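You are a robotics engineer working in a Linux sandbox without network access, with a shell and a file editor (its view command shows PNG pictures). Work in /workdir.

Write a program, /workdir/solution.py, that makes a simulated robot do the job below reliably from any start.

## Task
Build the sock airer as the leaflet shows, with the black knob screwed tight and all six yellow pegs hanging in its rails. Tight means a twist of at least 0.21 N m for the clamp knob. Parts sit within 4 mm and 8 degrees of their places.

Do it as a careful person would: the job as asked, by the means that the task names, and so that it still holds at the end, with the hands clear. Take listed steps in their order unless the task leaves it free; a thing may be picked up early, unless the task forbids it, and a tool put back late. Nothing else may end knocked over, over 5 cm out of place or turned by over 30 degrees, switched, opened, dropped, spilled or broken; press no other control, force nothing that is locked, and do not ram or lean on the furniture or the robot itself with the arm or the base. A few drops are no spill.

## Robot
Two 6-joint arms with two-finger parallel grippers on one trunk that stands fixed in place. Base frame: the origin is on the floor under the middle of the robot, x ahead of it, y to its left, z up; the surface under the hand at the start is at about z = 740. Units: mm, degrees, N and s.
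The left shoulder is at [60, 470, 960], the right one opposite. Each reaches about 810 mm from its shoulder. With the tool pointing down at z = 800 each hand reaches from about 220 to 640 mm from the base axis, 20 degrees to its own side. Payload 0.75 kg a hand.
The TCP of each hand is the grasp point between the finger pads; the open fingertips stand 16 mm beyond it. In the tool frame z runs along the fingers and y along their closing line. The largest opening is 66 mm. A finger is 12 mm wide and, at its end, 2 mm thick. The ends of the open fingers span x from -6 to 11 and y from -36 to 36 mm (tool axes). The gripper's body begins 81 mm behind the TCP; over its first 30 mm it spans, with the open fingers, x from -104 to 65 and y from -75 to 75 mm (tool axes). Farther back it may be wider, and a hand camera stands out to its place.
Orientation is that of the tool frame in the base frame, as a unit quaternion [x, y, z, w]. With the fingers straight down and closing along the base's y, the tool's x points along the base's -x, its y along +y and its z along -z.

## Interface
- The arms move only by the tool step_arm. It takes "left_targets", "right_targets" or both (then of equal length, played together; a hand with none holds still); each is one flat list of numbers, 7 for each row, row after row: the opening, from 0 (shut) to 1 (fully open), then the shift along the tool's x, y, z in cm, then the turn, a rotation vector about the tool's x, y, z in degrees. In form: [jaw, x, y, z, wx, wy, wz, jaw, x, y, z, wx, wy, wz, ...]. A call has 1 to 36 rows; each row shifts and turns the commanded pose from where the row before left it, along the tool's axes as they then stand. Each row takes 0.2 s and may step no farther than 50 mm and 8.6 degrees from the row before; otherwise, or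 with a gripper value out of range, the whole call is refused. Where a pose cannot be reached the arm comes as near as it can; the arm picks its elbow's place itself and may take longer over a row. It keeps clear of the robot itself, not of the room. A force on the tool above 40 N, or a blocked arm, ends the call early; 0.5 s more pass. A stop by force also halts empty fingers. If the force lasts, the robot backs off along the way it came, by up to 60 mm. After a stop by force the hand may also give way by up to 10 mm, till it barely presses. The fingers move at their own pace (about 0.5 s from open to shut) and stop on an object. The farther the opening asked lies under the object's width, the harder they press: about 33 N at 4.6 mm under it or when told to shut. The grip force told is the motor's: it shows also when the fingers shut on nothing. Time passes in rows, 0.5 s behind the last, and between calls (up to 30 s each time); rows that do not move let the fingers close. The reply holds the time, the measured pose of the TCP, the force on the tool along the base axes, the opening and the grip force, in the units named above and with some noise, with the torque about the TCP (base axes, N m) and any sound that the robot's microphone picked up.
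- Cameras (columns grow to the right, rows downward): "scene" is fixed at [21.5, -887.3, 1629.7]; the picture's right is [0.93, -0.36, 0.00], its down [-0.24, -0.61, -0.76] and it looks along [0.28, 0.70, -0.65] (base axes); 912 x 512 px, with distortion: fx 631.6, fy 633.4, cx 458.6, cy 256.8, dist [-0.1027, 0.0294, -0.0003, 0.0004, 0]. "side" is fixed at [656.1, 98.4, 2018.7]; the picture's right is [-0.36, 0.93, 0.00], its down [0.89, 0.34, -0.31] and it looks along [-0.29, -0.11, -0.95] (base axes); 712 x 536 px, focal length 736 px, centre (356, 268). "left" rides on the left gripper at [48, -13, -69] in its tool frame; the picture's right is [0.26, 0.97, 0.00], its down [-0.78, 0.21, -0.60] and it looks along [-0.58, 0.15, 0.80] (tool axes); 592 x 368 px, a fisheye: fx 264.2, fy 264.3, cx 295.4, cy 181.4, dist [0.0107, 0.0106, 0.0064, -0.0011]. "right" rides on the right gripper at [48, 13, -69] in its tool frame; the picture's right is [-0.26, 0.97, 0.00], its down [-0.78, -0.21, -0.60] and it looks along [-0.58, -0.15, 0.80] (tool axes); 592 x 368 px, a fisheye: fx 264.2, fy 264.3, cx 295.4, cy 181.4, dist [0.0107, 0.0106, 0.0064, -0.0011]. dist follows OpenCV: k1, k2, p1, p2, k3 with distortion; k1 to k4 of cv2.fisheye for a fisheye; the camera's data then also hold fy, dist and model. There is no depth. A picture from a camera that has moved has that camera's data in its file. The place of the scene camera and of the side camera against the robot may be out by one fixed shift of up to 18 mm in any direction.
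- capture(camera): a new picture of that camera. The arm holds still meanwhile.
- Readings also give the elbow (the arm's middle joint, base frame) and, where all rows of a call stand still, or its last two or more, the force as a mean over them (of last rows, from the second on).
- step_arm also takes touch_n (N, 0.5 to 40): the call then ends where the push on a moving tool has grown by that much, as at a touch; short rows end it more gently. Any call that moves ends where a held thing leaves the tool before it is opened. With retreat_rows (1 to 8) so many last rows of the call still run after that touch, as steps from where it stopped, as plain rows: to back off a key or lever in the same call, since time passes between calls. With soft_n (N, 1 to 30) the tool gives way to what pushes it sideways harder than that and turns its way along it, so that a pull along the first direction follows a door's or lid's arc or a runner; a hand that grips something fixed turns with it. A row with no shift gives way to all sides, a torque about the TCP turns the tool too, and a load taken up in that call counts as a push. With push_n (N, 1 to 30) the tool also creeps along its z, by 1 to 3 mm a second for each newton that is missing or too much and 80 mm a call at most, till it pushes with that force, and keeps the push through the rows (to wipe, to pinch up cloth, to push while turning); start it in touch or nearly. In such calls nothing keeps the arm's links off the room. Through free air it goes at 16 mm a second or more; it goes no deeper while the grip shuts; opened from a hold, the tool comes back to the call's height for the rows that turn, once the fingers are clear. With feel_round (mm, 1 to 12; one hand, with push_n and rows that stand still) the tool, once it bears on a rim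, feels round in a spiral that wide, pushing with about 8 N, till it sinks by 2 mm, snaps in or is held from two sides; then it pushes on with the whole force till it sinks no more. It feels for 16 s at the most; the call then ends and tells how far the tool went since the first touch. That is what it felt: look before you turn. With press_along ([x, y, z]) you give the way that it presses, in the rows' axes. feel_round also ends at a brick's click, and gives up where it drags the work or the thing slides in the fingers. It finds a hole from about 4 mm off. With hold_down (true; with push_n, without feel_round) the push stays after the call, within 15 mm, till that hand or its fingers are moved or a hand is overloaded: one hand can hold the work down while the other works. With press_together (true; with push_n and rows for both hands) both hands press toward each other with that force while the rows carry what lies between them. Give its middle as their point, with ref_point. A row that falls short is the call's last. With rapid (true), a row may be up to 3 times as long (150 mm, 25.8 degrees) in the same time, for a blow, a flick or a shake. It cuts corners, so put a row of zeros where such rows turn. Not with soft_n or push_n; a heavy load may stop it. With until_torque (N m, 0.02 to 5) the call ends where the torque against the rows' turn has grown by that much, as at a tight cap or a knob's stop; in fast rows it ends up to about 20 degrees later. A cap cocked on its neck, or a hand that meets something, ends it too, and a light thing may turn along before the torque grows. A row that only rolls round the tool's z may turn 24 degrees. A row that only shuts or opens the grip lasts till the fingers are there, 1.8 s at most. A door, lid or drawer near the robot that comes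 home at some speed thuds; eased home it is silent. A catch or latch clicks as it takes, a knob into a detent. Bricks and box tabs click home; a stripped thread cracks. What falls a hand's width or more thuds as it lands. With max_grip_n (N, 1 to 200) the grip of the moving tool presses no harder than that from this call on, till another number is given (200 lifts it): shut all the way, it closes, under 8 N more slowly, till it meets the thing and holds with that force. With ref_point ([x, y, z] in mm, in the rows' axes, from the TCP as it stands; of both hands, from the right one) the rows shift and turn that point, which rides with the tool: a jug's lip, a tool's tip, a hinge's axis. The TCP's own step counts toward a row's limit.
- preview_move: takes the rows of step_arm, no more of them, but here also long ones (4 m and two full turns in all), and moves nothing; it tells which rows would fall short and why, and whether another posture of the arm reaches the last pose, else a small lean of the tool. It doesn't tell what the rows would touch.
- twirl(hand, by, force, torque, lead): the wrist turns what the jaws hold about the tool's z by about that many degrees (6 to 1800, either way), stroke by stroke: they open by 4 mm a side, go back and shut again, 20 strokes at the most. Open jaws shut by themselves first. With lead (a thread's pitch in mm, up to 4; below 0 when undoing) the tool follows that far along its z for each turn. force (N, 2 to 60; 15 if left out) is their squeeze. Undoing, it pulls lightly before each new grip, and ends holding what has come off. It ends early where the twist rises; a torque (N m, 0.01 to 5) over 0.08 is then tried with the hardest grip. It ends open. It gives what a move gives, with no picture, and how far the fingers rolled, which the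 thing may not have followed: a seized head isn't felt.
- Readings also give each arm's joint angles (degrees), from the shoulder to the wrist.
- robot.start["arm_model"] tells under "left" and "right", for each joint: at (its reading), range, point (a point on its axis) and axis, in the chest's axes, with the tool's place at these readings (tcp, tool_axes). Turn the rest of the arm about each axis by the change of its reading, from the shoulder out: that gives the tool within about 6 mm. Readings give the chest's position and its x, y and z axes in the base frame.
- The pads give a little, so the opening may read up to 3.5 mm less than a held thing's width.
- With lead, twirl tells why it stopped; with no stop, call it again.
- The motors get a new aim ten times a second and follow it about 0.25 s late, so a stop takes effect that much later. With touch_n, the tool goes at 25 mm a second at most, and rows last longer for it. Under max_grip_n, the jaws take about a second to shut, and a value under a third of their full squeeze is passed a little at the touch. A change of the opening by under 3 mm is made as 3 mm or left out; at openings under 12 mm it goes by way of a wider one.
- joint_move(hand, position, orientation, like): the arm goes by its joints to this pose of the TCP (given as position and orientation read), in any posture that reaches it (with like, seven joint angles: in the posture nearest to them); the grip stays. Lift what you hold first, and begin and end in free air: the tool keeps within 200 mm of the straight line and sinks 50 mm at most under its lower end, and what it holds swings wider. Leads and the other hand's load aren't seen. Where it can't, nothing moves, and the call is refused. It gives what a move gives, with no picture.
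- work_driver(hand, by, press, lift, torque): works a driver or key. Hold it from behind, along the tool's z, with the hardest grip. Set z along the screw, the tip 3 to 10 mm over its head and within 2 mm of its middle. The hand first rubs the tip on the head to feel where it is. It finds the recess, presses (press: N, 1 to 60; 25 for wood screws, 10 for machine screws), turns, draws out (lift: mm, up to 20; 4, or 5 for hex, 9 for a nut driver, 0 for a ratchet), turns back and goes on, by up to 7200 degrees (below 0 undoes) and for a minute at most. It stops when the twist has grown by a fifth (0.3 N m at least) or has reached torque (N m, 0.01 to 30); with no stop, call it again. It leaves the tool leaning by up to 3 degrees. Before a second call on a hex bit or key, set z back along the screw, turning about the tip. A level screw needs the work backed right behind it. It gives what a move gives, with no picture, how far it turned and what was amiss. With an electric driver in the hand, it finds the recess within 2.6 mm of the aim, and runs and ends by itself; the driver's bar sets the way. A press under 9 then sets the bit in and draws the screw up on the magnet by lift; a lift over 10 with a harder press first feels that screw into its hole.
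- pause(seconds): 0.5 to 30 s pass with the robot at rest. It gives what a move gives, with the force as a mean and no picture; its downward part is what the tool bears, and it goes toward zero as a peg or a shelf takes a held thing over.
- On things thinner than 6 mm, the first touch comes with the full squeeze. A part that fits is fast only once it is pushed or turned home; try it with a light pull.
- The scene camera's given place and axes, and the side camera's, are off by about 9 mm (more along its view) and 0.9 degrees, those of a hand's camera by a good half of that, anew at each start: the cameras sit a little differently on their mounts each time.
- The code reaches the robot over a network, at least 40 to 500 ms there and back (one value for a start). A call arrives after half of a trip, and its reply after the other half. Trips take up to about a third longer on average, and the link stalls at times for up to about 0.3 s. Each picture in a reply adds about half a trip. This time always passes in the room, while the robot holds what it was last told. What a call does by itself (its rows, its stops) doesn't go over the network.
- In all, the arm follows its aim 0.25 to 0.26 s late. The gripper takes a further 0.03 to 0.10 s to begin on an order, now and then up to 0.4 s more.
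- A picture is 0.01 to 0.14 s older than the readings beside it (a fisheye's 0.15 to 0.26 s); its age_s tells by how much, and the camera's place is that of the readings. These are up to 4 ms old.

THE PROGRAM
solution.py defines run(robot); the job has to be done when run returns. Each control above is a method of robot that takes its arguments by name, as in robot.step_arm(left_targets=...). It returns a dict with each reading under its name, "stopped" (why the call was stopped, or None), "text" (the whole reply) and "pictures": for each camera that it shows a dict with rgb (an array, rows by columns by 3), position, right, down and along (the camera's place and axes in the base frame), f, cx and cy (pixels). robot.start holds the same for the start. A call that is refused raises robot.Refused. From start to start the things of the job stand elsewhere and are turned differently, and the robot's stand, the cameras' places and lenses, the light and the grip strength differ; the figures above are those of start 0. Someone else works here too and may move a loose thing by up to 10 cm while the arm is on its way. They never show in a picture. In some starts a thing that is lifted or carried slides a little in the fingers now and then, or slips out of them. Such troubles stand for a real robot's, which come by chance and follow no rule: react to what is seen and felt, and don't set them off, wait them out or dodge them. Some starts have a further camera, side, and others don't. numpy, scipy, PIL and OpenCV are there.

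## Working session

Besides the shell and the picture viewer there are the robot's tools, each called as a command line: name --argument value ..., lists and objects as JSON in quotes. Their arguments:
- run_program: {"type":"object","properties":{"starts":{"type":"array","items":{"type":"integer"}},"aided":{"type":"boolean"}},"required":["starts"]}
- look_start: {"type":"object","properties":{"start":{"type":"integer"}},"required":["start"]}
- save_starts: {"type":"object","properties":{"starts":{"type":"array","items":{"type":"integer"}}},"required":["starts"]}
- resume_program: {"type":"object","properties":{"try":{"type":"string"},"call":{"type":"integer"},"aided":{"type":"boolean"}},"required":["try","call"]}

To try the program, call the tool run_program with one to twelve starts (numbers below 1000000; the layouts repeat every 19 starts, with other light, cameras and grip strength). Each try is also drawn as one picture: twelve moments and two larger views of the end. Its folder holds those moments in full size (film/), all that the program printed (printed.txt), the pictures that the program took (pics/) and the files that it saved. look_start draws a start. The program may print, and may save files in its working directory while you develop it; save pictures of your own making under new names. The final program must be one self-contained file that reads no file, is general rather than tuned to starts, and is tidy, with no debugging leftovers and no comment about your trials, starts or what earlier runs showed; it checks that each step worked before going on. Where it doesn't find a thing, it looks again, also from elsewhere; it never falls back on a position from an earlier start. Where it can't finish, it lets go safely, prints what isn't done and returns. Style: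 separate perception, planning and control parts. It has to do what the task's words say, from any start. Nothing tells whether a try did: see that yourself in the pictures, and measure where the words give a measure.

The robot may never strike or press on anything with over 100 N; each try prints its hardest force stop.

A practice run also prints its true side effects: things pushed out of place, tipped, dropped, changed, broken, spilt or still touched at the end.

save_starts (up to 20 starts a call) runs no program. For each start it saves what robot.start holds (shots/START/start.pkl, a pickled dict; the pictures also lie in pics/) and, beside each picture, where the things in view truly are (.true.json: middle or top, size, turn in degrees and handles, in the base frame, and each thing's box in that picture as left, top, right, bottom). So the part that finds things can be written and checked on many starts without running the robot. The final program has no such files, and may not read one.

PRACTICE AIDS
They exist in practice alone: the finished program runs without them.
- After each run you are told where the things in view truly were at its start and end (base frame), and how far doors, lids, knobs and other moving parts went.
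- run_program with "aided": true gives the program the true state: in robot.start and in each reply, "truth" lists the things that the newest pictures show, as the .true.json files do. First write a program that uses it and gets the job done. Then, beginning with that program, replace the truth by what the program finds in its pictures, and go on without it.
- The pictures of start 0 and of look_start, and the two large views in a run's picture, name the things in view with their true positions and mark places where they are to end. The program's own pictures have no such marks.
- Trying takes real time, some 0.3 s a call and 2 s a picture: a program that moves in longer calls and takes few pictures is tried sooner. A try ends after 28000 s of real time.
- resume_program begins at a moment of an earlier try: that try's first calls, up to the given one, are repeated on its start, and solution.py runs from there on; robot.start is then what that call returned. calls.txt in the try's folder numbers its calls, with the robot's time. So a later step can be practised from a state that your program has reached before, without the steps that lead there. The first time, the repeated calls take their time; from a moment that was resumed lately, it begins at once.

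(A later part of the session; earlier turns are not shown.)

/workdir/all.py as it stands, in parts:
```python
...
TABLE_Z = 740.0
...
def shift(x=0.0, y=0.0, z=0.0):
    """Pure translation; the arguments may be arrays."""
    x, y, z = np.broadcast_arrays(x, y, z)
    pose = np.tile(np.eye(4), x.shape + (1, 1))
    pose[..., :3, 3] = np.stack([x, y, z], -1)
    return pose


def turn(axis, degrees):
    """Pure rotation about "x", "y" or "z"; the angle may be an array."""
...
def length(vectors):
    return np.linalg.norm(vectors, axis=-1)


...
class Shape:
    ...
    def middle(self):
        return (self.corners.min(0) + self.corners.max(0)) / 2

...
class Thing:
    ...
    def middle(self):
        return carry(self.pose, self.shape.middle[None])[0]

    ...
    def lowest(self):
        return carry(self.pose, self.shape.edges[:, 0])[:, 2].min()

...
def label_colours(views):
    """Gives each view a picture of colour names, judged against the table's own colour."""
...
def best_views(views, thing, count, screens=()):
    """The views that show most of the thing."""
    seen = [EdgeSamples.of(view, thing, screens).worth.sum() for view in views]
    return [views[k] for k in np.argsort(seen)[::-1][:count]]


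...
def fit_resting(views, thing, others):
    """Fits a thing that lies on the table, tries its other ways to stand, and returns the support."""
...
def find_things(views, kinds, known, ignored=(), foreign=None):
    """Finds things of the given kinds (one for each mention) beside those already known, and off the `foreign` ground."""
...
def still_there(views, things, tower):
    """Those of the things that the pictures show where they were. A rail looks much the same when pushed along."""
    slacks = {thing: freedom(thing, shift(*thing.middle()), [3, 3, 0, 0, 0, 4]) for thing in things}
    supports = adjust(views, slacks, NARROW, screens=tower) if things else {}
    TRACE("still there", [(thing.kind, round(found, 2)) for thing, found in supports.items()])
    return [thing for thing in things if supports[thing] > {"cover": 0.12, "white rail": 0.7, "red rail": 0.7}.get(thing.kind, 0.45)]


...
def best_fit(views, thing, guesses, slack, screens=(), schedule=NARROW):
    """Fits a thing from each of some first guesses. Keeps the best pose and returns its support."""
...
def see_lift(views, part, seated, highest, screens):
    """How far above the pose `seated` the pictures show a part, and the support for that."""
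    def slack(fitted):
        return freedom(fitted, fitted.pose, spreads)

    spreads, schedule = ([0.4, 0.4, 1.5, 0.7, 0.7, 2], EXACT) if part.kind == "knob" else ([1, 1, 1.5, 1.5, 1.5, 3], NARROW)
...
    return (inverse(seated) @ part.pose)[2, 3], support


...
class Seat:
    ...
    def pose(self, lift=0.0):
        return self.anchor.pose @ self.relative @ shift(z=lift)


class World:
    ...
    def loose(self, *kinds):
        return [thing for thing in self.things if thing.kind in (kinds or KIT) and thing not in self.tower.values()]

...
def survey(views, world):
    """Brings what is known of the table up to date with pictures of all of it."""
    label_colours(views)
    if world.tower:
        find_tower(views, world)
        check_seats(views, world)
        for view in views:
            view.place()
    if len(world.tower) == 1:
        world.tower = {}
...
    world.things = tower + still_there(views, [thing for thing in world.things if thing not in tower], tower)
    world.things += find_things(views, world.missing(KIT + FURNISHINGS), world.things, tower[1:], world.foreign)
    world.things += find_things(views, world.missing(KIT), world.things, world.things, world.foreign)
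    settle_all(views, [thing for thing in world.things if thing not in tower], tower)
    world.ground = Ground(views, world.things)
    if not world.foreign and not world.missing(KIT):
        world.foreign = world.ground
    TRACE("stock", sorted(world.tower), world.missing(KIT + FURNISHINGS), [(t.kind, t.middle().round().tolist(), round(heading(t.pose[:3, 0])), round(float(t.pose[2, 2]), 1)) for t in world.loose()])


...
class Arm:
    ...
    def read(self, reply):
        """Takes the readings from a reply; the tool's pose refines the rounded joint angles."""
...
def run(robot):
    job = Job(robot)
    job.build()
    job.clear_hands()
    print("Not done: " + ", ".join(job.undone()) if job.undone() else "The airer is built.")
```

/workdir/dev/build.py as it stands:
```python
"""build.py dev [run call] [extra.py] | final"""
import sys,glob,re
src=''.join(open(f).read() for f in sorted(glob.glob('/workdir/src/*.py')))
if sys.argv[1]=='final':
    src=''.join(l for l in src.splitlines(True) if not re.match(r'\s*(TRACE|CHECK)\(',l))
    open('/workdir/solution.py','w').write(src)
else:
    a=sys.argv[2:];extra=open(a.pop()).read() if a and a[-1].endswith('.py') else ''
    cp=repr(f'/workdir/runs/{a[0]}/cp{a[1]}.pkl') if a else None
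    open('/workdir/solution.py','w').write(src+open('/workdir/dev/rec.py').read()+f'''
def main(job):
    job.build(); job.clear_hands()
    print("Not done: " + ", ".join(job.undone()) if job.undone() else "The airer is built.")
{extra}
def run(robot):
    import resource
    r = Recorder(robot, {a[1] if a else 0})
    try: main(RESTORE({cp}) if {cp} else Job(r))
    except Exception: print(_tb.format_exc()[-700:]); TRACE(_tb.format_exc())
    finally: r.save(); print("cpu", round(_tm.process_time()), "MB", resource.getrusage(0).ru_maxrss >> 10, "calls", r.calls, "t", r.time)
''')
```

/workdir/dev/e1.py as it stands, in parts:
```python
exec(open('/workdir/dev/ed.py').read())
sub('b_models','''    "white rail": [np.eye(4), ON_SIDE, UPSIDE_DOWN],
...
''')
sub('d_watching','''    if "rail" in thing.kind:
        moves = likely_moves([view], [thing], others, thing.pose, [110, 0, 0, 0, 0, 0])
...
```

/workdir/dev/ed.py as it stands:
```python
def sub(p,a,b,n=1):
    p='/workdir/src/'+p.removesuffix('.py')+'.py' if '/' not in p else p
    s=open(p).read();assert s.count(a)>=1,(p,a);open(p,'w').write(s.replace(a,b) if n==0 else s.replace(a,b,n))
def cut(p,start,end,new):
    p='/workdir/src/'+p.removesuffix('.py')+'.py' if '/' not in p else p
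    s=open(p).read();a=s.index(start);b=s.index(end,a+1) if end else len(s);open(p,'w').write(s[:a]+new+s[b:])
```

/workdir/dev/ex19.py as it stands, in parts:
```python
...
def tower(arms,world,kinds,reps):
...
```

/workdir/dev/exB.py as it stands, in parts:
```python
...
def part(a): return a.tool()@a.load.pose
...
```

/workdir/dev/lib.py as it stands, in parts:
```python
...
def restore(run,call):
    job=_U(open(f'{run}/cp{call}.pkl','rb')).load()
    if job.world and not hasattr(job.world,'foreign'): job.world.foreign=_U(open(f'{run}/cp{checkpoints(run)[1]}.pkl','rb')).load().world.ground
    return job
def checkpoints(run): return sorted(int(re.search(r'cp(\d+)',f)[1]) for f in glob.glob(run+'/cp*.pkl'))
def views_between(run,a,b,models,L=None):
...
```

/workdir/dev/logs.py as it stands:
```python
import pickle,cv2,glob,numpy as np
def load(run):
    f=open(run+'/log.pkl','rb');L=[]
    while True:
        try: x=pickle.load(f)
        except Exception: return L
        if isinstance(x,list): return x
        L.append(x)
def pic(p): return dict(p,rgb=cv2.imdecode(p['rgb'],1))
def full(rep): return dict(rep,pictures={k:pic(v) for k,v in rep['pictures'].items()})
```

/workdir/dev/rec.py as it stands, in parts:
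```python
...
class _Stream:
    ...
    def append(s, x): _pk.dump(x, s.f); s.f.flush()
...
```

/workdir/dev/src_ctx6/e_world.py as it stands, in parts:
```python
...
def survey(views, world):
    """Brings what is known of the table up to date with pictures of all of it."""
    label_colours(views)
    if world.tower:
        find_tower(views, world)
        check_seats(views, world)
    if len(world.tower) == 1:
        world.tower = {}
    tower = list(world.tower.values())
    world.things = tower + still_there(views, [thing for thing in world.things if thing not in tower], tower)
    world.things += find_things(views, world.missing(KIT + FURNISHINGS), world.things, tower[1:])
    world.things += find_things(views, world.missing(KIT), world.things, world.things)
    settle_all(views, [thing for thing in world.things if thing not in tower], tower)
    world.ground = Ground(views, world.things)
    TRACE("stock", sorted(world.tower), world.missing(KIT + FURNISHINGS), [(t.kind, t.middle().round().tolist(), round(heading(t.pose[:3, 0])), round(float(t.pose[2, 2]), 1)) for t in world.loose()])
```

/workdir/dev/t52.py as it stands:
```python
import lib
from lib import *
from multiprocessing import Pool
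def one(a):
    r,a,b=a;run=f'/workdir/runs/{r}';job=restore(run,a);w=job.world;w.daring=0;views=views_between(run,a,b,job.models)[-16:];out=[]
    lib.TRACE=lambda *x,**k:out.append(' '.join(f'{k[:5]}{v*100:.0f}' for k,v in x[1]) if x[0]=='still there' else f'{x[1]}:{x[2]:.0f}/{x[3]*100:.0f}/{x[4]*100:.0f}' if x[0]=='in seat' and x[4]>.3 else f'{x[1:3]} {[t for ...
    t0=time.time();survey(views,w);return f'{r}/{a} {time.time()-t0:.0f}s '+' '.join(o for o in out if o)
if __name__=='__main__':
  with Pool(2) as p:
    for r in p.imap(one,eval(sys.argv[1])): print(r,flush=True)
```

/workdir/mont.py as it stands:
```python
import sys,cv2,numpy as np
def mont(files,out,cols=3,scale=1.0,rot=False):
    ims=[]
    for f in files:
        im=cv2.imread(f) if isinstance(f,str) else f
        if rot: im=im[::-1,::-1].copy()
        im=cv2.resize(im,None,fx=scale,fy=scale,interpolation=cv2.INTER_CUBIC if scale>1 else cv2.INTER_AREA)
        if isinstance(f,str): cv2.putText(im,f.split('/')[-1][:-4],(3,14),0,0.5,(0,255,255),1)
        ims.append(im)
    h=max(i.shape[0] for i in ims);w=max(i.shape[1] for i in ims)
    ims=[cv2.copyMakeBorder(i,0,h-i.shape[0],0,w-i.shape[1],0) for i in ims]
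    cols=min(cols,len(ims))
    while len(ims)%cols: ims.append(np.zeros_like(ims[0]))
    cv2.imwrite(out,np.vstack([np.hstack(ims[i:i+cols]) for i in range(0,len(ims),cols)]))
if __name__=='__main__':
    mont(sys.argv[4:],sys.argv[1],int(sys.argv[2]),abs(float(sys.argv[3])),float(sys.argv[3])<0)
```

View /workdir/view/a.png

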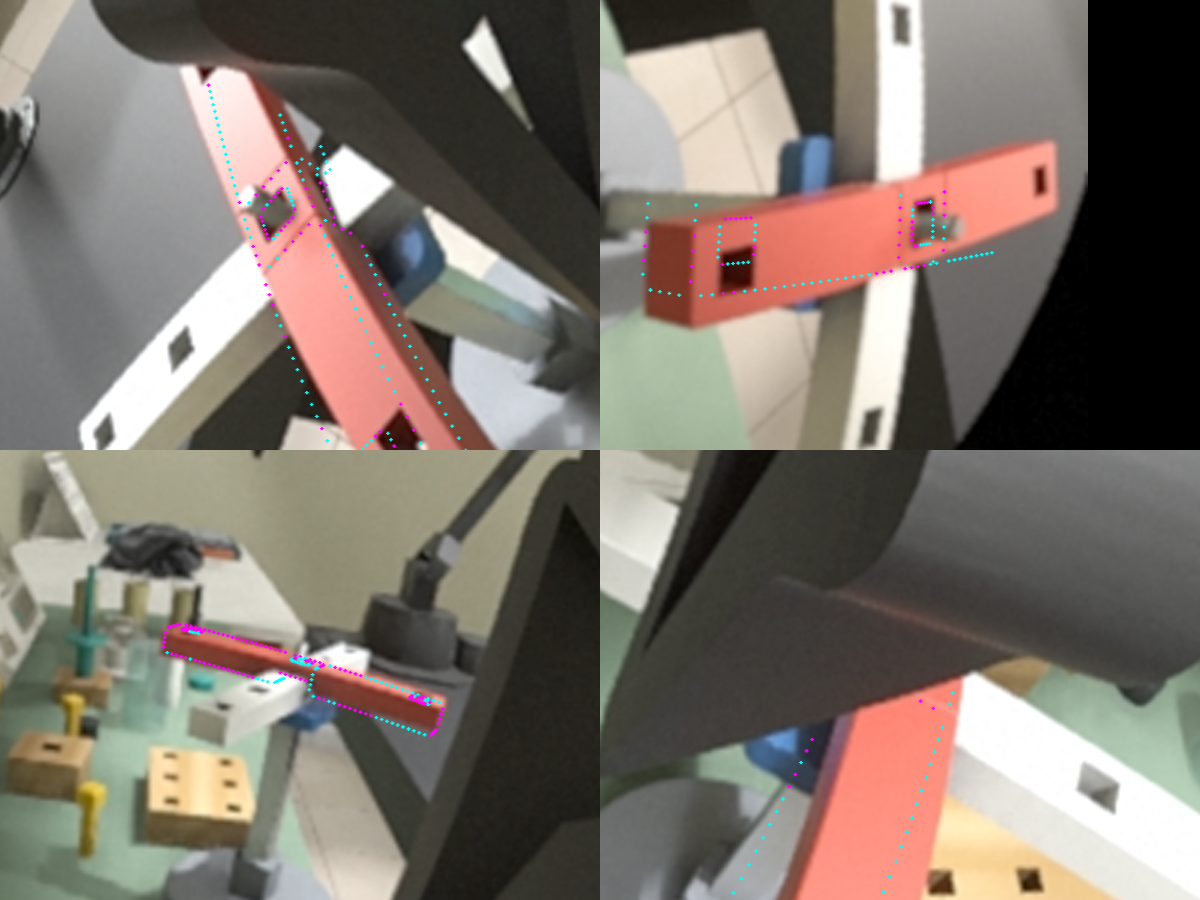

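```bash
cd /workdir; export OMP_NUM_THREADS=1; cat > /tmp/e5.py <<'E'
exec(open('/workdir/dev/ed.py').read())
sub('d_watching','''    support = best_fit(views, part, seated @ shift(z=np.arange(0, highest + 5, 4.0)), slack, screens, schedule)
''','''    guesses = list(seated @ shift(z=np.arange(0, highest + 5, 4.0)))
    if part.kind == "red rail" and highest:
        guesses += list(seated @ shift(z=9) @ turn("z", [-6, -3, 3, 6]))
    support = best_fit(views, part, guesses, slack, screens, schedule)
''')
sub('e_world','''    tower = list(world.tower.values())
    world.things = tower + still_there(views, [thing for thing in world.things if thing not in tower], tower)
''','''    tower = [thing for thing in world.things if world.tower and thing.lowest() > TABLE_Z + 60 and thing not in world.tower.values()]
    tower[:0] = world.tower.values()
    world.things = tower + still_there(views, [thing for thing in world.things if thing not in tower], tower)
''')
E
python /tmp/e5.py; cd dev; python t52.py "[('037_start30',375,411),('037_start55',244,280)]"
cat > t61.py <<'E'
# first surveys: knob attitude
import lib
from lib import *
from multiprocessing import Pool
def one(run):
    try: cps=checkpoints(run);job=restore(run,cps[1])
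    except Exception as e: return run+' '+str(e)[:50]
    views=views_between(run,0,cps[1],job.models)[:16];label_colours(views);w=job.world;out=[]
    lib.TRACE=lambda *x,**k:out.append(f'{x[1]}:{np.round(x[2],2)}' if x[0]=='hole' else '')
    old=w.loose('knob')[0];others=[t for t in w.things if t is not old]
    r=find_things(views,['knob'],others)
    if not r: return run[-11:]+' none'
    k=r[0];s=fit_resting(best_views(views,k,6),k,others)
    return f'{run[-11:]} old {old.pose[2,2]:.0f} new {k.pose[2,2]:.0f} {s:.2f} d{length(k.middle()-old.middle()):.1f} '+' '.join([o for o in out if o][-2:])
if __name__=='__main__':
  with Pool(2) as p:
    for r in p.imap(one,sorted(glob.glob('/workdir/runs/03[2347]_*'))): print(r,flush=True)
E
timeout 560 python t61.py
```

```text
037_start30/375 14s 4:1/26/74 4:9/67/88 3:0/63/87 3:0/63/87 peg b69 post 80 peg76 peg69 cover57 knob75 peg72 disc73 peg74 peg68 peg73 ([0, 1, 2, 3], []) [('red rail', [316.0, 63.0, 936.0], 157, 1.0)]
037_start55/244 15s 4:9/70/67 4:9/71/67 3:1/60/91 3:1/60/91 disc73 peg b72 post 82 peg72 peg66 peg68 cover64 peg75 peg73 peg74 post64 knob70 ([0, 1, 2, 3], []) [('red rail', [339.0, -35.0, 936.0], -107, 1.0), ('knob', [310.0, 272.0, 755.0], 125, 0.0)]
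/032_start0 old 1 new 1 0.70 d0.1 -1:[] 1:[-0.02 -0.01 -0.03]
/032_start1 old 1 new 1 0.70 d0.2 -1:[] 1:[-0.03 -0.01 -0.02 -0.  ]
032_start10 old 1 new 1 0.71 d0.7 -1:[] 1:[-0.03 -0.02 -0.25 -0.02]
032_start14 old 1 new 1 0.70 d0.7 -1:[] 1:[ 0.02 -0.05 -0.  ]
/032_start3 old 1 new 1 0.62 d0.4 -1:[] 1:[-0.02 -0.11 -0.04 -0.03]
/032_start5 old 1 new 1 0.72 d0.6 -1:[] 1:[ 0.04 -0.01 -0.    0.  ]
/032_start8 old 1 new 1 0.69 d0.5 -1:[] 1:[-0.01 -0.01 -0.02 -0.02 -0.05]
/032_start9 old 1 new 1 0.69 d0.2 -1:[] 1:[-0.06 -0.06 -0.01 -0.07 -0.02]
/033_start0 old 1 new 1 0.63 d0.4 -1:[] 1:[-0.02  0.   -0.05]
033_start25 old 1 new 1 0.78 d0.5 -1:[] 1:[-0.01 -0.03 -0.02 -0.02 -0.  ]
033_start26 old 1 new 1 0.72 d0.4 -1:[] 1:[-0.02 -0.05 -0.04 -0.07]
033_start29 old 1 new 1 0.69 d0.3 -1:[] 1:[-0.01 -0.08 -0.03 -0.23 -0.01]
033_start30 none
033_start31 old 1 new 1 0.78 d0.1 -1:[] 1:[-0.02 -0.01 -0.01 -0.03]
033_start32 old 1 new 1 0.68 d0.4 -1:[] 1:[-0.09 -0.02  0.   -0.03]
033_start34 old 1 new 1 0.75 d0.2 -1:[] 1:[-0.   -0.   -0.   -0.03]
033_start35 old 1 new 1 0.66 d0.3 -1:[] 1:[-0.01 -0.03 -0.01 -0.01 -0.  ]
034_start29 old 1 new 1 0.68 d0.5 -1:[] 1:[-0.01 -0.09 -0.04 -0.24 -0.  ]
034_start30 none
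034_start36 old 1 new 1 0.66 d0.3 -1:[] 1:[-0.02 -0.05 -0.02 -0.  ]
034_start37 old 1 new 1 0.62 d0.6 -1:[] 1:[-0.05 -0.03 -0.23 -0.05]
034_start40 old 1 new 1 0.66 d0.3 -1:[] 1:[-0.03 -0.01 -0.   -0.02]
034_start42 old 1 new 1 0.68 d0.9 -1:[] 1:[-0.06 -0.04 -0.03 -0.01 -0.02]
034_start43 old 1 new 1 0.75 d0.5 -1:[] 1:[-0.02 -0.02 -0.02 -0.01 -0.  ]
034_start48 old 1 new 1 0.71 d0.5 -1:[] 1:[ 0.02 -0.03 -0.06 -0.21]
034_start49 none
037_start29 old 1 new 1 0.71 d0.3 -1:[] 1:[-0.02 -0.05 -0.26 -0.03 -0.01]
037_start30 none
037_start49 none
037_start50 old 1 new 1 0.70 d0.5 -1:[] 1:[-0.02 -0.01 -0.  ]
037_start51 old 0 new 1 0.66 d4.5 -1:[] 1:[-0.02 -0.06 -0.01 -0.01]
037_start53 old 1 new 1 0.64 d0.2 -1:[] 1:[-0.01 -0.11  0.   -0.04]
037_start54 old 1 new 1 0.70 d0.5 -1:[] 1:[-0.05 -0.05 -0.02 -0.01]
037_start55 old 0 new 1 0.65 d4.4 -1:[] 1:[-0.02 -0.03 -0.03  0.02]
037_start56 old 1 new 1 0.60 d0.4 -1:[] 1:[ 0.03 -0.27  0.01 -0.01]
```

```bash
cd /workdir/dev; export OMP_NUM_THREADS=1; timeout 570 python sim.py 10 11 13 14 16 17 0 5 2>&1 | cut -c1-260 | tail -20
```

```text
10 [ 50. -50.] site [384. -84.] 165 26s  ~knob ~disc slider23/87 ~peg ~peg ~peg POSTr8/77 ~peg HUBr8/70 ~whit WHITr15/74 ~red  RED r15/90 DISCr15/79 KNOBr15/79 PEGr0/81 PEGr0/70 PEGr8/68 PEGr23/62 PEGr30/67 PEGr30/59
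11 [  0. 100.] site [324.  60.] 60 28s  ~peg ~disc slidel0/84 ~peg ~peg ~peg POSTr15/54 HUBr23/59 WHITl0/73 RED l0/80 DISCl8/76 KNOBr15/46 PEGl0/85 PEGl0/77 PEGr8/74 PEGr15/67 PEGl30/73 PEGl8/75
13 [0. 0.] site [324.  48.] 60 34s  ~disc slider23/78 ~peg ~peg ~peg POSTr15/59 HUBr23/64 WHITl0/71 RED l0/78 DISCl8/72 KNOBr23/60 PEGl0/82 PEGr8/77 PEGr15/71 PEGl8/77 PEGl30/69 PEGr30/42
14 [  0. 150.] site [420. 168.] 60 35s  slidel0/89 ~peg ~peg ~peg ~peg ~disc ~knob ~post POSTl0/81 ~hub HUBl0/74 WHITl8/76 RED l30/116 DISCl8/80 KNOBl0/74 PEGl0/92 PEGl0/72 PEGl0/71 PEGl15/70 PEGl23/69 PEGr30/55
16 [0. 0.] site [336. -36.] 75 21s  ~peg ~disc slidel23/72 ~peg POSTr8/74 HUBr15/76 WHITl15/60 RED l15/60 DISCr15/75 KNOBl30/74 PEGr0/87 PEGr0/73 PEGl15/70 PEGr30/71 PEGr8/69 PEGr30/59
17 [0. 0.] site [336. -36.] 75 18s  ~peg ~knob slidel23/72 ~peg POSTr8/74 HUBr8/66 WHITl23/66 RED l8/49 DISCl23/66 KNOBr15/76 PEGr0/87 PEGr0/73 PEGl15/70 PEGr8/61 PEGr30/71 PEGr30/59
0 [0. 0.] site [324. -36.] 150 24s  ~peg ~knob ~disc slider23/101 ~peg POSTr8/76 HUBr8/69 WHITl15/68 RED l23/60 DISCr15/74 KNOBr15/78 PEGr0/83 PEGl8/72 PEGr15/55 PEGr8/63 PEGr30/66 PEGr23/56
5 [ 0. 50.] site [324.  36.] 60 34s  ~peg ~peg ~knob ~disc slidel15/85 ~peg POSTr15/64 ~hub HUBr23/68 WHITl0/67 RED l15/69 DISCl15/78 KNOBl15/78 PEGl0/79 PEGr8/81 PEGl0/71 PEGl15/72 PEGr23/84 ~peg ~peg ~peg ~peg PEGl30/65
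```

```bash
cd /workdir; cat src/e_planning.py src/f_grasps.py
```

```text
# ======================================================================================
# Planning: room for the arm, and paths
# ======================================================================================

PATH_ROOM = 16.0
TRAVEL_PER_DEGREE = np.array([9, 9, 7, 3.5, 3.5, 2.2])


def box_points(low, high, step):
    """Points on the surface of a box, at most `step` apart."""
    axes = [np.linspace(a, b, int(np.ceil((b - a) / step)) + 1) for a, b in zip(low, high)]
    grid = np.stack(np.meshgrid(*axes), -1).reshape(-1, 3)
    return grid[((grid == low) | (grid == high)).any(1)]


@functools.cache
def gripper_spheres(side, opening):
    """Centres and radii of spheres that cover a gripper, in the tool frame."""
    pieces = []
    for back in (0, 5, 10, 16, 23, 31, 41, 52, 66, 82):
        taper, outer = min(back, 52), 37 if back > 45 else 2 + 0.433 * back
        cut = box_points((-1.5 - 0.352 * taper, opening / 2 + 0.095 * back, 16 - back),
                         (9 + 0.2 * taper, opening / 2 + outer, 16 - back), 6 + back / 4)
        pieces += [(cut * [1, s, 1], min(2 + back / 7, 8)) for s in (1, -1)]
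    camera_y = -13 if side == "left" else 13
    pieces += [(box_points((-28, -63, -113), (28, 63, -93), 22), 18),
               (box_points((-92, -18, -118), (-45, 18, -93), 22), 18),
               (box_points((42, camera_y - 10, -100), (56, camera_y + 10, -76), 22), 18),
               (np.outer([-135, -165, -200], Z), 46)]
    return np.concatenate([c for c, _ in pieces]), np.concatenate([np.full(len(c), r) for c, r in pieces])


class Obstacles:
    """Everything that the arm has to keep off. `daring` is taken off the spare room between the gripper and the kit."""

    def __init__(self, things, ground, daring):
        self.things, self.ground, self.daring = list(things), ground, daring

    def plus(self, *things):
        return Obstacles([*self.things, *things], self.ground, self.daring)

    def without(self, *things):
        return Obstacles([thing for thing in self.things if thing not in things], self.ground, self.daring)

    def clearance(self, centres, radii):
        """For each set of spheres (... x n x 3), the least gap to an obstacle, up to PATH_ROOM."""
        points = centres.reshape(-1, 3)
        reach = np.broadcast_to(radii + PATH_ROOM, centres.shape[:-1]).ravel()
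        free = np.minimum(self.ground.distance(points), reach)
        x, y, z = points.T.copy()
        for thing in self.things:
            corners = carry(thing.pose, thing.shape.corners)
            middle, half = (corners.max(0) + corners.min(0)) / 2, np.ptp(corners, axis=0) / 2
            near = np.nonzero(z - reach < middle[2] + half[2])[0]
            near = near[np.abs(y[near] - middle[1]) < half[1] + reach[near]]
            near = near[np.abs(x[near] - middle[0]) < half[0] + reach[near]]
            allowance = self.daring * (thing.kind != "cover") * np.minimum((reach[near] - PATH_ROOM) / 10, 1)
            free[near] = np.minimum(free[near], thing.distance(points[near]) + allowance)
        return (free.reshape(centres.shape[:-1]) - radii).min(-1)


class FloorRoom:
    """A map of how far each place on the table is from its edges and from what stands on or over it."""

    def __init__(self, obstacles):
        self.step, self.origin = obstacles.ground.step, obstacles.ground.origin
        free = (obstacles.ground.table & ~ndimage.binary_dilation(obstacles.ground.heights, iterations=4)).astype(np.uint8)
        for hull in (hull for thing in obstacles.things for hull in thing.hulls()):
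            cells = np.round((hull[:, :2] - self.origin) / self.step).astype(np.int32)
            cv2.fillConvexPoly(free, cv2.convexHull(cells[:, ::-1].copy()), 0)
        self.room = (ndimage.distance_transform_edt(np.pad(free, 1))[1:-1, 1:-1] - 0.5) * self.step

    def at(self, points):
        cells = (points[..., :2] - self.origin) / self.step
        return ndimage.map_coordinates(self.room, cells.reshape(-1, 2).T, order=1).reshape(cells.shape[:-1])

    def places(self, least, stride):
        """Places with at least that much room, on every `stride`-th cell."""
        return self.origin + np.argwhere(self.room[::stride, ::stride] >= least) * stride * self.step


class Body:
    """Spheres that cover an arm's forearm, its gripper and the thing that it holds."""

    def __init__(self, model, opening, load=None):
        self.model = model
        self.centres, self.radii = gripper_spheres(model.side, round(opening))
        if load is not None:
            points = carry(load.pose, load.shape.edges[::2, 0])
            self.centres = np.concatenate([self.centres, points])
            self.radii = np.append(self.radii, np.full(len(points), 2.0))

    def spheres(self, joints):
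        elbow, _, tool = self.model.frames(joints)
        forearm = carry(elbow, np.outer(np.linspace(60, FOREARM, 7), X))
        return np.concatenate([carry(tool, self.centres), forearm], -2), np.append(self.radii, np.full(7, 42.0))

    def clearance(self, obstacles, joints):
        return obstacles.clearance(*self.spheres(joints))


def travel(a, b):
    """Roughly how far the gripper moves between two sets of joint angles."""
    return length((b - a) * TRAVEL_PER_DEGREE)


def plan_path(body, obstacles, start, goal):
    """Joint angles at the corners of a clear path, or None. Near its ends it may be tighter."""
    ends = np.array([start, goal])
    end_room = body.clearance(obstacles, ends)
    end_spheres = body.spheres(ends)[0][:, :-7:10]

    def are_clear(joints, room):
        centres, radii = body.spheres(joints)
        away = length(centres[:, None, :-7:10] - end_spheres).mean(-1)
        needed = np.minimum((end_room - 1.5 + away * room / 60).min(-1), room - 0.5)
        return obstacles.clearance(centres, radii) >= needed

    @functools.cache
    def is_joined(a, b, room):
        steps = np.linspace(nodes[a], nodes[b], int(travel(nodes[a], nodes[b]) / 9) + 2)
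        return are_clear(steps[2::5], room).all() and are_clear(steps, room).all()

    def search(room):
        queue, reached = [(0.0, 0.0, [0])], set()
        for _ in range(1500):
            if not queue:
                break
            _, so_far, route = heapq.heappop(queue)
            node = route[-1]
            if node in reached or (node and not is_joined(route[-2], node, room)):
                continue
            if node == 1:
                return nodes[route]
            reached.add(node)
            costs = so_far + travel(nodes[node], nodes) + 40
            for other, outlook in enumerate(costs + 1.3 * travel(nodes, goal)):
                if other not in reached:
                    heapq.heappush(queue, (outlook, costs[other], route + [other]))
        return None

    if end_room[1] < end_room[0]:
        path = plan_path(body, obstacles, goal, start)
        return None if path is None else path[::-1]
    rng, tools = np.random.default_rng(0), body.model.tool(ends)
    rises = [body.model.joints(shift(z=[30, 70, 130]) @ tool) for tool in tools]
    folds = [end + np.outer([4, 10, 20], fold) for end in ends for fold in ([0, -1, 0, 0, 0, 0], [0, -1.5, 1.2, 0, 0, 0])]
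    nodes, fresh = ends, np.concatenate(rises + folds)
    for room, spread in ((PATH_ROOM, 8), (PATH_ROOM, 16), (PATH_ROOM, 28), (11, 12), (11, 20), (7, 12), (7, 30), (7, 20)):
        fresh = fresh[joint_margin(fresh) > 0]
        nodes = np.concatenate([nodes, fresh[are_clear(fresh, room)]])
        path = search(room)
        if path is not None:
            return path
        along = np.clip(rng.uniform(-0.3, 1.3, (30, 1)), 0, 1)
        between = start + (goal - start) * along + spread * (rng.normal(size=(30, 6)) * [0.6, 0.6, 1, 1, 1, 1.5] - [0, 0.6, 0, 0, 0, 0])
        beside = [body.model.joints(shift(*(5 * spread * (rng.normal(size=(15, 3)) + 0.7 * Z)).T) @ tool) for tool in tools]
        fresh = np.concatenate([between, *beside])
    return None


def straight_path(model, start, goal, step=10.0):
    """Joint angles along the straight way between two poses of the tool."""
    twist = to_twist(inverse(start) @ goal)
    count = int(max(length(twist[:3]), 4 * length(twist[3:])) / step) + 1
    return model.joints(np.array([start @ from_twist(twist * k / count) for k in range(1, count + 1)]))


# ======================================================================================
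# Planning: grasps, moves, and the site to build on
# ======================================================================================

Grasp = collections.namedtuple("Grasp", "pose width opening")
Move = collections.namedtuple("Move", "cost side thing grasp goal")

BACK_OFF, TABLE_RISE = 45.0, 30.0
TABLE_WEIGHT, SEAT_WEIGHT, RELAY_COST, DEAD_END = 0.5, 1.5, 3.0, 60.0

# For each kind: the points where the pads may go, the turns that bring y onto a closing direction, and the widths there.
RAIL_GRIPS = ([(x, 0, 9) for x in (28, -28, 40, -40)], [*turn("z", [0, 180]), *ON_SIDE @ turn("z", [0, 180])], (25, 25, 18, 18))
GRIPS = {
    "base": ([(0, 0, 36)], SQUARE, 32),
    "post": ([(0, 0, 125), (0, 0, 95), (0, 0, 65)], SQUARE, 18),
    "hub": ([(0, 0, 8)], SQUARE, 54),
    "white rail": RAIL_GRIPS,
    "red rail": RAIL_GRIPS,
    "disc": ([(0, 0, 7.5)], ROUND, 49.5),
    "knob": ([(0, 0, 13)], ROUND, 31),
    "peg": ([(0, 0, 58)], SQUARE, (18, 20)),
}
# How far above its seat a part is brought.
RISE = {"base": 0, "post": 48, "hub": 64, "white rail": 52, "red rail": 52, "disc": 34, "knob": 22, "peg": 62}
# The tilts of the tool for seating a part; the camera has to see the foot of one that goes into a hole.
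SEATING_TILTS = {"post": (-15, 0), "peg": (-30, 7.5)}


@functools.cache
def grasps_of(kind):
    """Tool poses in the thing's frame, their tilts, how much each is disliked, and the widths."""
    points, closings, widths = GRIPS[kind]
    ways, grasps = zip(closings, np.resize(widths, len(closings))), []
    for (rank, point), (closing, width), tilt in itertools.product(enumerate(points), ways, np.arange(-180, 180, 7.5)):
        pose = shift(*point) @ closing @ POINTING_DOWN @ turn("y", tilt) @ shift(*-PAD)
        pose = pose @ shift(z=-2.0 * (kind in ("post", "peg") and abs(tilt) > 30))
        lowest = carry(pose, np.array(finger_section(16, 0, 0, 0)))[:, 2].min()
        dislike = 0.4 * (rank // 2 if "rail" in kind else rank)
        grasps.append((shift(z=max(0, 2.5 - lowest)) @ pose, tilt, dislike, width))
    return [np.array(column) for column in zip(*grasps)]


def make_grasp(kind, index):
    poses, _, _, widths = grasps_of(kind)
    return Grasp(poses[index], widths[index], min(widths.max() + 13, 66))


def rise_of(thing):
    """How far a thing has to be lifted to come free."""
    return TABLE_RISE if thing.lowest() < TABLE_Z + 3 else RISE[thing.kind]


def strain(model, tools, rise):
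    """How awkward it is for an arm to work at tool poses and above them; inf where it cannot."""
    joints = model.joints(np.array([tools, shift(z=rise) @ tools, tools @ shift(z=-BACK_OFF)]))
    margin = joint_margin(joints).min(0)
    excess = [(75 - joints[..., 2].min(0)) / 14, (joints[0, ..., 2] - 115) / 14, (np.abs(joints[0, ..., 3]) - 25) / 25,
              angle_between(tools[..., :3, 2], -Z) / 25]
    camera_on_top = tools[..., 2, 0] > 0.05
    cost = (np.maximum(excess, 0) ** 2).sum(0) + 8 / (np.abs(margin) + 3) + 0.6 * camera_on_top
    return np.where((margin > 1) & (np.abs(joints - joints[0]).max((0, -1)) < 40), cost, np.inf)


def handling_costs(model, thing, obstacles, rise, allowed=True):
    """For each grasp, the cost of taking or leaving the thing where it is; inf where impossible."""
    tools = thing.pose_in_grip() @ grasps_of(thing.kind)[0]
    costs = np.where(allowed, strain(model, tools, rise), np.inf)
    able = np.isfinite(costs)
    if able.any():
        tools = tools[able]
        stations = [shift(z=rise * k) @ tools for k in (0, 0.3, 0.6, 1)] + [tools @ shift(z=-BACK_OFF * k) for k in (0.4, 1)]
        grasp = make_grasp(thing.kind, 0)
        room = Body(model, grasp.opening).clearance(obstacles.plus(thing), np.nan_to_num(model.joints(np.array(stations))))
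        lowest = room.min(0)
        if thing.lowest() < TABLE_Z + 3:  # The fingers must not meet a neighbour as they close.
            centres, radii = gripper_spheres(model.side, round(grasp.width))
            lowest = np.minimum(lowest, obstacles.clearance(carry(tools, centres[radii < 10]), radii[radii < 10]))
        costs[able] += np.where(lowest > 0, 10 / (np.abs(lowest) + 2) + 8 / (np.abs(room[[3, 5]].min(0)) + 2), np.inf)
    return costs


def taking_costs(models, thing, obstacles):
    """The cost of taking the thing, for each arm and grasp."""
    others, dislike = obstacles.without(thing), grasps_of(thing.kind)[2]
    return np.array([TABLE_WEIGHT * handling_costs(models[side], thing, others, rise_of(thing)) + dislike for side in SIDES])


def fit_for_seating(kind):
    """Which grasps of a part will do for seating it."""
    low, high = SEATING_TILTS.get(kind, (-60, 60))
    poses, tilts, _, _ = grasps_of(kind)
    return (low <= tilts) & (tilts <= high) & (np.abs(poses[:, 2, 1]) < 0.1)


def seating_costs(models, seats, obstacles):
    """The cost of seating a part, for each seat, arm and grasp."""
    kind = seats[0].kind
    slant = np.maximum(np.abs(grasps_of(kind)[1]) - 22.5, 0) * (kind != "peg")
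    costs = [[handling_costs(models[side], Thing(kind, seat.pose()), obstacles, RISE[kind], fit_for_seating(kind)) for side in SIDES]
             for seat in seats]
    return SEAT_WEIGHT * np.array(costs) + (slant / 5) ** 2


def cheapest(costs, thing, goals):
    """The move that belongs to the least of costs given for each goal, arm and grasp."""
    goal, side, grasp = np.unravel_index(costs.argmin(), costs.shape)
    return Move(costs.min(), SIDES[side], thing, make_grasp(thing.kind, grasp), goals[goal])


def free_places(thing, obstacles, rests, count):
    """Up to `count` poses of the thing on free parts of the table, and how crowded or unsteady each is."""
    room, rng, draws = FloorRoom(obstacles), np.random.default_rng(0), 25000
    spots = rng.choice(np.append(room.places(20, 1), [room.origin], 0), draws)
    poses = shift(*spots.T) @ turn("z", rng.uniform(0, 360, draws)) @ rng.choice(rests, draws)
    gaps = room.at(carry(poses, thing.shape.edges[::len(thing.shape.edges) // 30, 0])).min(1)
    free = np.nonzero(gaps > 10)[0][:count]
    is_tall = np.ptp(carry(poses[free], thing.shape.corners)[..., 2], axis=1) > 100
    is_tipped = (poses[free, 2, 2] < 0.9) & (thing.kind != "post")
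    return poses[free], 40 / np.minimum(gaps[free], 45) + 12 * is_tall + 3 * is_tipped


def rough_costs(model, places, grasps, *surroundings):
    """Costs of handling a thing on the table that mind only the wrist's room, for each set of obstacles, place and grasp."""
    costs = np.full((len(surroundings), len(places), len(grasps)), np.inf, np.float32)
    wrists = carry(places, carry(grasps, Z[None] * -WRIST_TO_TCP)[:, 0]) - SHOULDERS[model.side]
    closing, pointing = (places[:, 2, :3] @ grasps[:, :3, axis].T for axis in (1, 2))
    pairs = np.argwhere((np.abs(closing) < 0.2) & (pointing < -0.35) & (length(wrists) < 610))
    for place, grasp in (chunk.T for chunk in np.array_split(pairs, len(pairs) // 5000 + 1) if len(chunk)):
        tools = places[place] @ grasps[grasp]
        strains = TABLE_WEIGHT * strain(model, tools, TABLE_RISE)
        for row, obstacles in zip(costs, surroundings):
            room = obstacles.clearance(carry(tools, np.outer([-110, -160, -210], Z)), np.full(3, 48.0))
            row[place, grasp] = np.where(room > 0, strains, np.inf)
    return costs


def best_relay(models, thing, seating, now, later):
    """The best way to put the thing down elsewhere, given the costs of seating it and the obstacles then.

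    It may take up to two more such moves before the thing can be seated.
    """
    taking = taking_costs(models, thing, now)
    now, later = now.without(thing), later.without(thing)
    grasps, _, dislike, _ = grasps_of(thing.kind)
    rests = resting_poses(thing.kind)[:3 if thing.kind == "post" or thing.pose[2, 2] < 0.9 else 1]
    if thing.pose[2, 2] < -0.9 and thing.lowest() < TABLE_Z + 3:
        rests.append(shift(*-thing.middle()[:2]) @ thing.pose)
    places, awkwardness = free_places(thing, now.plus(*later.things), rests, 500000 // len(grasps))
    best = Move(np.inf, None, thing, None, None)
    if not len(places) or np.isinf(taking).all():
        return best
    rough = np.stack([rough_costs(models[side], places, grasps, now, later) for side in SIDES], 2)
    onward = seating + dislike
    for _ in range(2):
        from_place = (rough[1] + onward).min((1, 2)) + awkwardness
        onward = np.minimum(seating, (rough[0] + from_place[:, None, None]).min(0) + 2 * RELAY_COST) + dislike
    onward = np.where(taking < 9, seating + dislike, onward)

    def total(putting, retaking):
        rest = np.minimum((retaking + onward).min((-1, -2)), DEAD_END + np.minimum(putting.min(-1), 9).sum(-1))
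        return taking + putting + rest[..., None, None] + RELAY_COST

    outlook = total(*rough).min((1, 2)) + awkwardness
    for tried in range(100):
        if outlook.min() + tried / 8 >= best.cost:
            break
        k = outlook.argmin()
        exact = [[handling_costs(models[side], Thing(thing.kind, places[k]), obstacles, TABLE_RISE, np.isfinite(costs[k, s]))
                  for s, side in enumerate(SIDES)] for obstacles, costs in zip((now, later), rough)]
        move = cheapest(total(*TABLE_WEIGHT * np.array(exact))[None] + awkwardness[k], thing, places[[k]])
        best = move if move.cost < best.cost else best
        outlook += np.exp(-length(places[:, :2, 3] - places[k, :2, 3]) / 15) / 2
        outlook[k] = np.inf
    return best


def place_for_load(model, load, opening, obstacles):
    """A free place where an arm can put down what it holds, however it holds it; None if there is none."""
    places, awkwardness = free_places(load, obstacles, resting_poses(load.kind)[:3], 5000)
    costs = rough_costs(model, places, inverse(load.pose)[None], obstacles)[0, :, 0] + awkwardness
    for k in np.argsort(costs)[:min(200, np.isfinite(costs).sum())]:
        tool = places[k] @ inverse(load.pose)
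        stations = np.array([tool, shift(z=TABLE_RISE) @ tool, tool @ shift(z=-BACK_OFF)])
        if Body(model, opening).clearance(obstacles, model.joints(stations)).min() > 0:
            return places[k]
    return None


def places_to_look_from(models, point, obstacles):
    """Arms and joint angles that show a point closely from up to three sides."""
    rng, chosen = np.random.default_rng(0), []
    turns = turn("z", rng.uniform(0, 360, 400)) @ turn("y", rng.uniform(0, 45, 400)) @ turn("z", rng.uniform(0, 360, 400))
    tools = shift(*point) @ turns @ POINTING_DOWN @ shift(25, 0, -rng.uniform(90, 150, 400))
    for side, model in models.items():
        costs = strain(model, tools, 0)
        able = np.nonzero(costs < 12)[0]
        clear = Body(model, 66).clearance(obstacles, model.joints(tools[able])) > 12 if len(able) else []
        chosen += [(costs[k], side, model.joints(tools[k])) for k in able[clear]]
    looks, sights = [], []
    for _, side, joints in sorted(chosen, key=lambda entry: entry[0]):
        sight = models[side].camera(joints)[:3, 3] - point
        if len(looks) < 3 and all(angle_between(sight, other) > 30 for other in sights):
            looks.append((side, joints))
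            sights.append(sight)
    return looks


def pair_up(models, things, seatings, obstacles):
    """Shares the things among the seats. Gives for each pair the cost of the direct move, the thing and the seat."""
    takings = [taking_costs(models, thing, obstacles) for thing in things]
    costs = np.array([[min((taking + seating).min(), DEAD_END + min(taking.min(), 9)) for seating in seatings] for taking in takings])
    return [(costs[row, column], things[row], column) for row, column in zip(*linear_sum_assignment(costs))]


def way_of_base(start, goal):
    """Poses of the base as it slides straight from one pose to another."""
    steps = np.linspace(0, 1, int(gap(start, goal)[0] / 20) + 2)
    yaw = heading((inverse(start) @ goal)[:3, 0])
    return shift(*np.outer(steps, goal[:3, 3] - start[:3, 3]).T) @ start @ turn("z", steps * yaw)


def best_slide(models, base, site, obstacles):
    """The best arm and grasp to slide the base to the site."""
    goals = np.array([goal for goal in site @ symmetries("base") if gap(base.pose, goal)[1] < 80])
    others = obstacles.without(base)
    costs = [[np.mean([handling_costs(models[side], Thing("base", pose), others, 0) for pose in way_of_base(base.pose, goal)], 0)
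              + gap(base.pose, goal)[1] / 30 for side in SIDES] for goal in goals]
    return cheapest(np.array(costs), base, goals)


def lies_in_way(thing, places):
    """Whether the base would touch the thing, for each way (... x n x 2) that its middle may take."""
    outline = carry(thing.pose, thing.shape.edges[::3, 0])[:, :2]
    return length(places[..., None, :] - outline).min((-1, -2)) < BASE_RADIUS + 8


def rank_sites(models, base, loose, fixed):
    """Poses for the base, the best first: all seats are easy to reach, and little has to be cleared away."""
    room, start = FloorRoom(fixed), base.pose[:2, 3]
    places = room.places(BASE_RADIUS + 4, 2)
    places = np.concatenate([[start], places[length(places - start) < 260]])
    ways = start + (places - start)[:, None] * np.linspace(0, 1, 12)[:, None]
    is_open = room.at(ways).min(1) >= min(BASE_RADIUS + 4, room.at(start) - 2)
    places, ways = places[is_open], ways[is_open]
    costs = length(places - start) / 60 + 6 / (room.at(places) - BASE_RADIUS + 1).clip(2)
    costs += sum(lies_in_way(thing, ways) * RELAY_COST * (1 + thing.shape.radius / 100) for thing in loose)
    sites = shift(*places.T, TABLE_Z)[:, None] @ turn("z", np.arange(0, 180, 15))
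    costs = costs[:, None]
    for part in AIRER[1:]:
        grasps, tilts, dislike, _ = grasps_of(part.kind)
        grasps = grasps[np.isin(tilts, (0,) if part.kind == "knob" else (0, -15, -30, -45)) & (dislike == 0) & fit_for_seating(part.kind)]
        tools = part.pose @ grasps[::1 + 2 * (len(grasps) > 50)]
        middle = np.mean([thing.middle() for thing in loose if thing.kind == part.kind] or [base.middle()], 0)
        handover = RELAY_COST * (6 if part.shape.radius > 60 else 1)
        strains = {side: np.stack([strain(models[side], sites[:, k, None] @ tools, RISE[part.kind]).min(1) for k in range(12)], 1)
                   for side in SIDES}
        costs = costs + np.min([SEAT_WEIGHT * strains[side] + handover * (length((middle - SHOULDERS[side])[:2]) > 640)
                                for side in SIDES], 0).clip(0, DEAD_END)
    return sites.reshape(-1, 4, 4)[np.argsort(costs.ravel())]
```

```bash
cd /workdir; cat dev/sim.py | cut -c1-250
```

```text
exec(open('/workdir/dev/layouts.py').read().split("if __name__")[0])
from multiprocessing import Pool
OUT=[]
def TRACE(*a,**k): OUT.append(' '.join('%.1f'%x if isinstance(x,float) else str(x) for x in a))
def fake_world(n):
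    tr=layout_truth(n);things=truth_things(tr)
    for t in tr:
        if t['tilt']>20: things.append(Thing('peg',shift(*t['centre'][:2])@turn('z',t['yaw'])@resting_poses('peg')[1]))
    if not any(t.kind=='post block' for t in things): p=[t for t in things if t.kind=='post'][0];things.append(Thing('post block',p.pose@shift(z=-6)))
    if not any(t.kind=='cover' for t in things): b=[t for t in things if t.kind=='peg block'][0];things.append(Thing('cover',shift(b.pose[0,3]+55,b.pose[1,3]-220,740)))
    c=[t for t in things if t.kind=='cover'][0].pose[:2,3];dx,dy=c-[410,-415]
    g=Ground.__new__(Ground);g.step=6.;g.origin=TABLE_BOUNDS[0];x,y=np.meshgrid(np.arange(180,780,6.),np.arange(-600,600,6.),indexing='ij')
    g.table=(x>255+dx)&(y<350+dy);g.heights=np.zeros(x.shape)
    g.heights[(x>584+dx)&(y>-150+dy)&(y<270+dy)]=20
    g.heights[(abs(x-490-dx)<45)&(abs(y+510-dy)<45)]=270;g.heights[(abs(x-380-dx)<20)&(abs(y+510-dy)<20)]=110;g.heights[(y<-570+dy)]=100;g.heights[(x>580+dx)&(y<-490+dy)]=280
    g.wall=255+dx+520;g.fill_in();return World(things,g),(dx,dy)
class Sim(Job):
    def __init__(s,w):
        s.models={h:ArmModel(h) for h in SIDES};s.world=w;s.seatings={};s.relays=collections.Counter();s.log=[]
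    def info(s,m,pose):
        T=pose@m.grasp.pose;q=s.models[m.side].joints(T);return '%s%.0f/%.0f'%(m.side[0],angle_between(T[:3,2],-Z),q[2])
    def relay(s,m): s.log.append('~'+m.thing.kind[:4]);m.thing.pose=m.goal
    def slide(s,m): s.log.append('slide'+s.info(m,m.goal));m.thing.pose=m.goal
    def seat(s,m): s.log.append(m.thing.kind[:4].upper()+s.info(m,m.goal.pose(ENTRY[m.thing.kind])));s.world.add(m.thing,m.goal)
REAL={0:1007,1:39,13:123456,**{k:k for k in (2,3,4,5,6,7,8,9,11)}}
def one(n):
    OUT.clear();w,d=fake_world(n)
    if n in REAL:
        g=pickle.load(open(f'/workdir/runs/007_start{REAL[n]}/world.pkl','rb'))[2];lab,c=ndimage.label(g.heights)
        for k in range(1,c+1):
            if (lab==k).sum()<70 and np.argwhere(lab==k)[:,1].mean()*6-600>-400: g.heights[lab==k]=0
        solid=g.heights[...,None]>np.arange(60)*6;g.free=(ndimage.distance_transform_edt(~solid,6)-3).astype(np.float32);w.ground=g
    j=Sim(w);t0=time.time();err=''
    try:
        for _ in range(28):
            if not w.open_places(): break
            if KNOB in w.tower: w.is_tight=True
            try: j.place_base() if not w.tower else j.add_part(KIT[w.open_places()[0]])
            except Rethink: j.log.append('DARE')
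            else: w.daring=0
        else: err='LOOP'
    except Trouble as e: err=str(e)
    global J;J=j
    open(f'/workdir/view/sim{n}.txt','w').write('\n'.join(OUT))
    return f'{n} {np.round(d,-1)} site {w.site[:2,3]} {heading(w.site[:3,0]):.0f} {time.time()-t0:.0f}s {err} '+' '.join(j.log)
if __name__=='__main__':
    with Pool(2) as p:
        for r in p.imap(one,[int(a) for a in sys.argv[1:]] or range(19)): print(r,flush=True)
```

```bash
cd /workdir; tail -22 view/sim5.txt | cut -c1-170
```

```text
direct white rail 3 [402. 287.] 6.1 left
relay for peg 11 [ 675. -187.] inf None None
direct red rail 4 [459. 186.] 8.8 left
direct disc 5 [558. 366.] 6.0 left
direct knob 6 [300. 222.] 5.8 left
direct peg 12 [492. 336.] 5.1 left
direct peg 7 [ 438. -120.] 5.5 right
direct peg 10 [426. 360.] 5.5 left
direct peg 9 [504. 126.] 6.6 left
direct peg 8 [ 380. -307.] 7.5 right
direct peg 11 [ 675. -187.] inf left
relay for peg 11 [ 675. -187.] inf None None
free peg [] []
direct peg 11 [ 675. -187.] inf left
relay for peg 11 [ 675. -187.] 32.3 right [ 360. -282.]
direct peg 11 [ 360. -282.] inf left
relay for peg 11 [ 360. -282.] 25.8 right [ 372. -276.]
direct peg 11 [ 372. -276.] inf left
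relay for peg 11 [ 372. -276.] 25.2 right [510.  54.]
direct peg 11 [510.  54.] inf left
relay for peg 11 [510.  54.] 17.6 left [444. 324.]
direct peg 11 [444. 324.] 10.9 left
```

```bash
cd /workdir; python dev/build.py dev; python -c "import solution"
```

```text
(no output)
```

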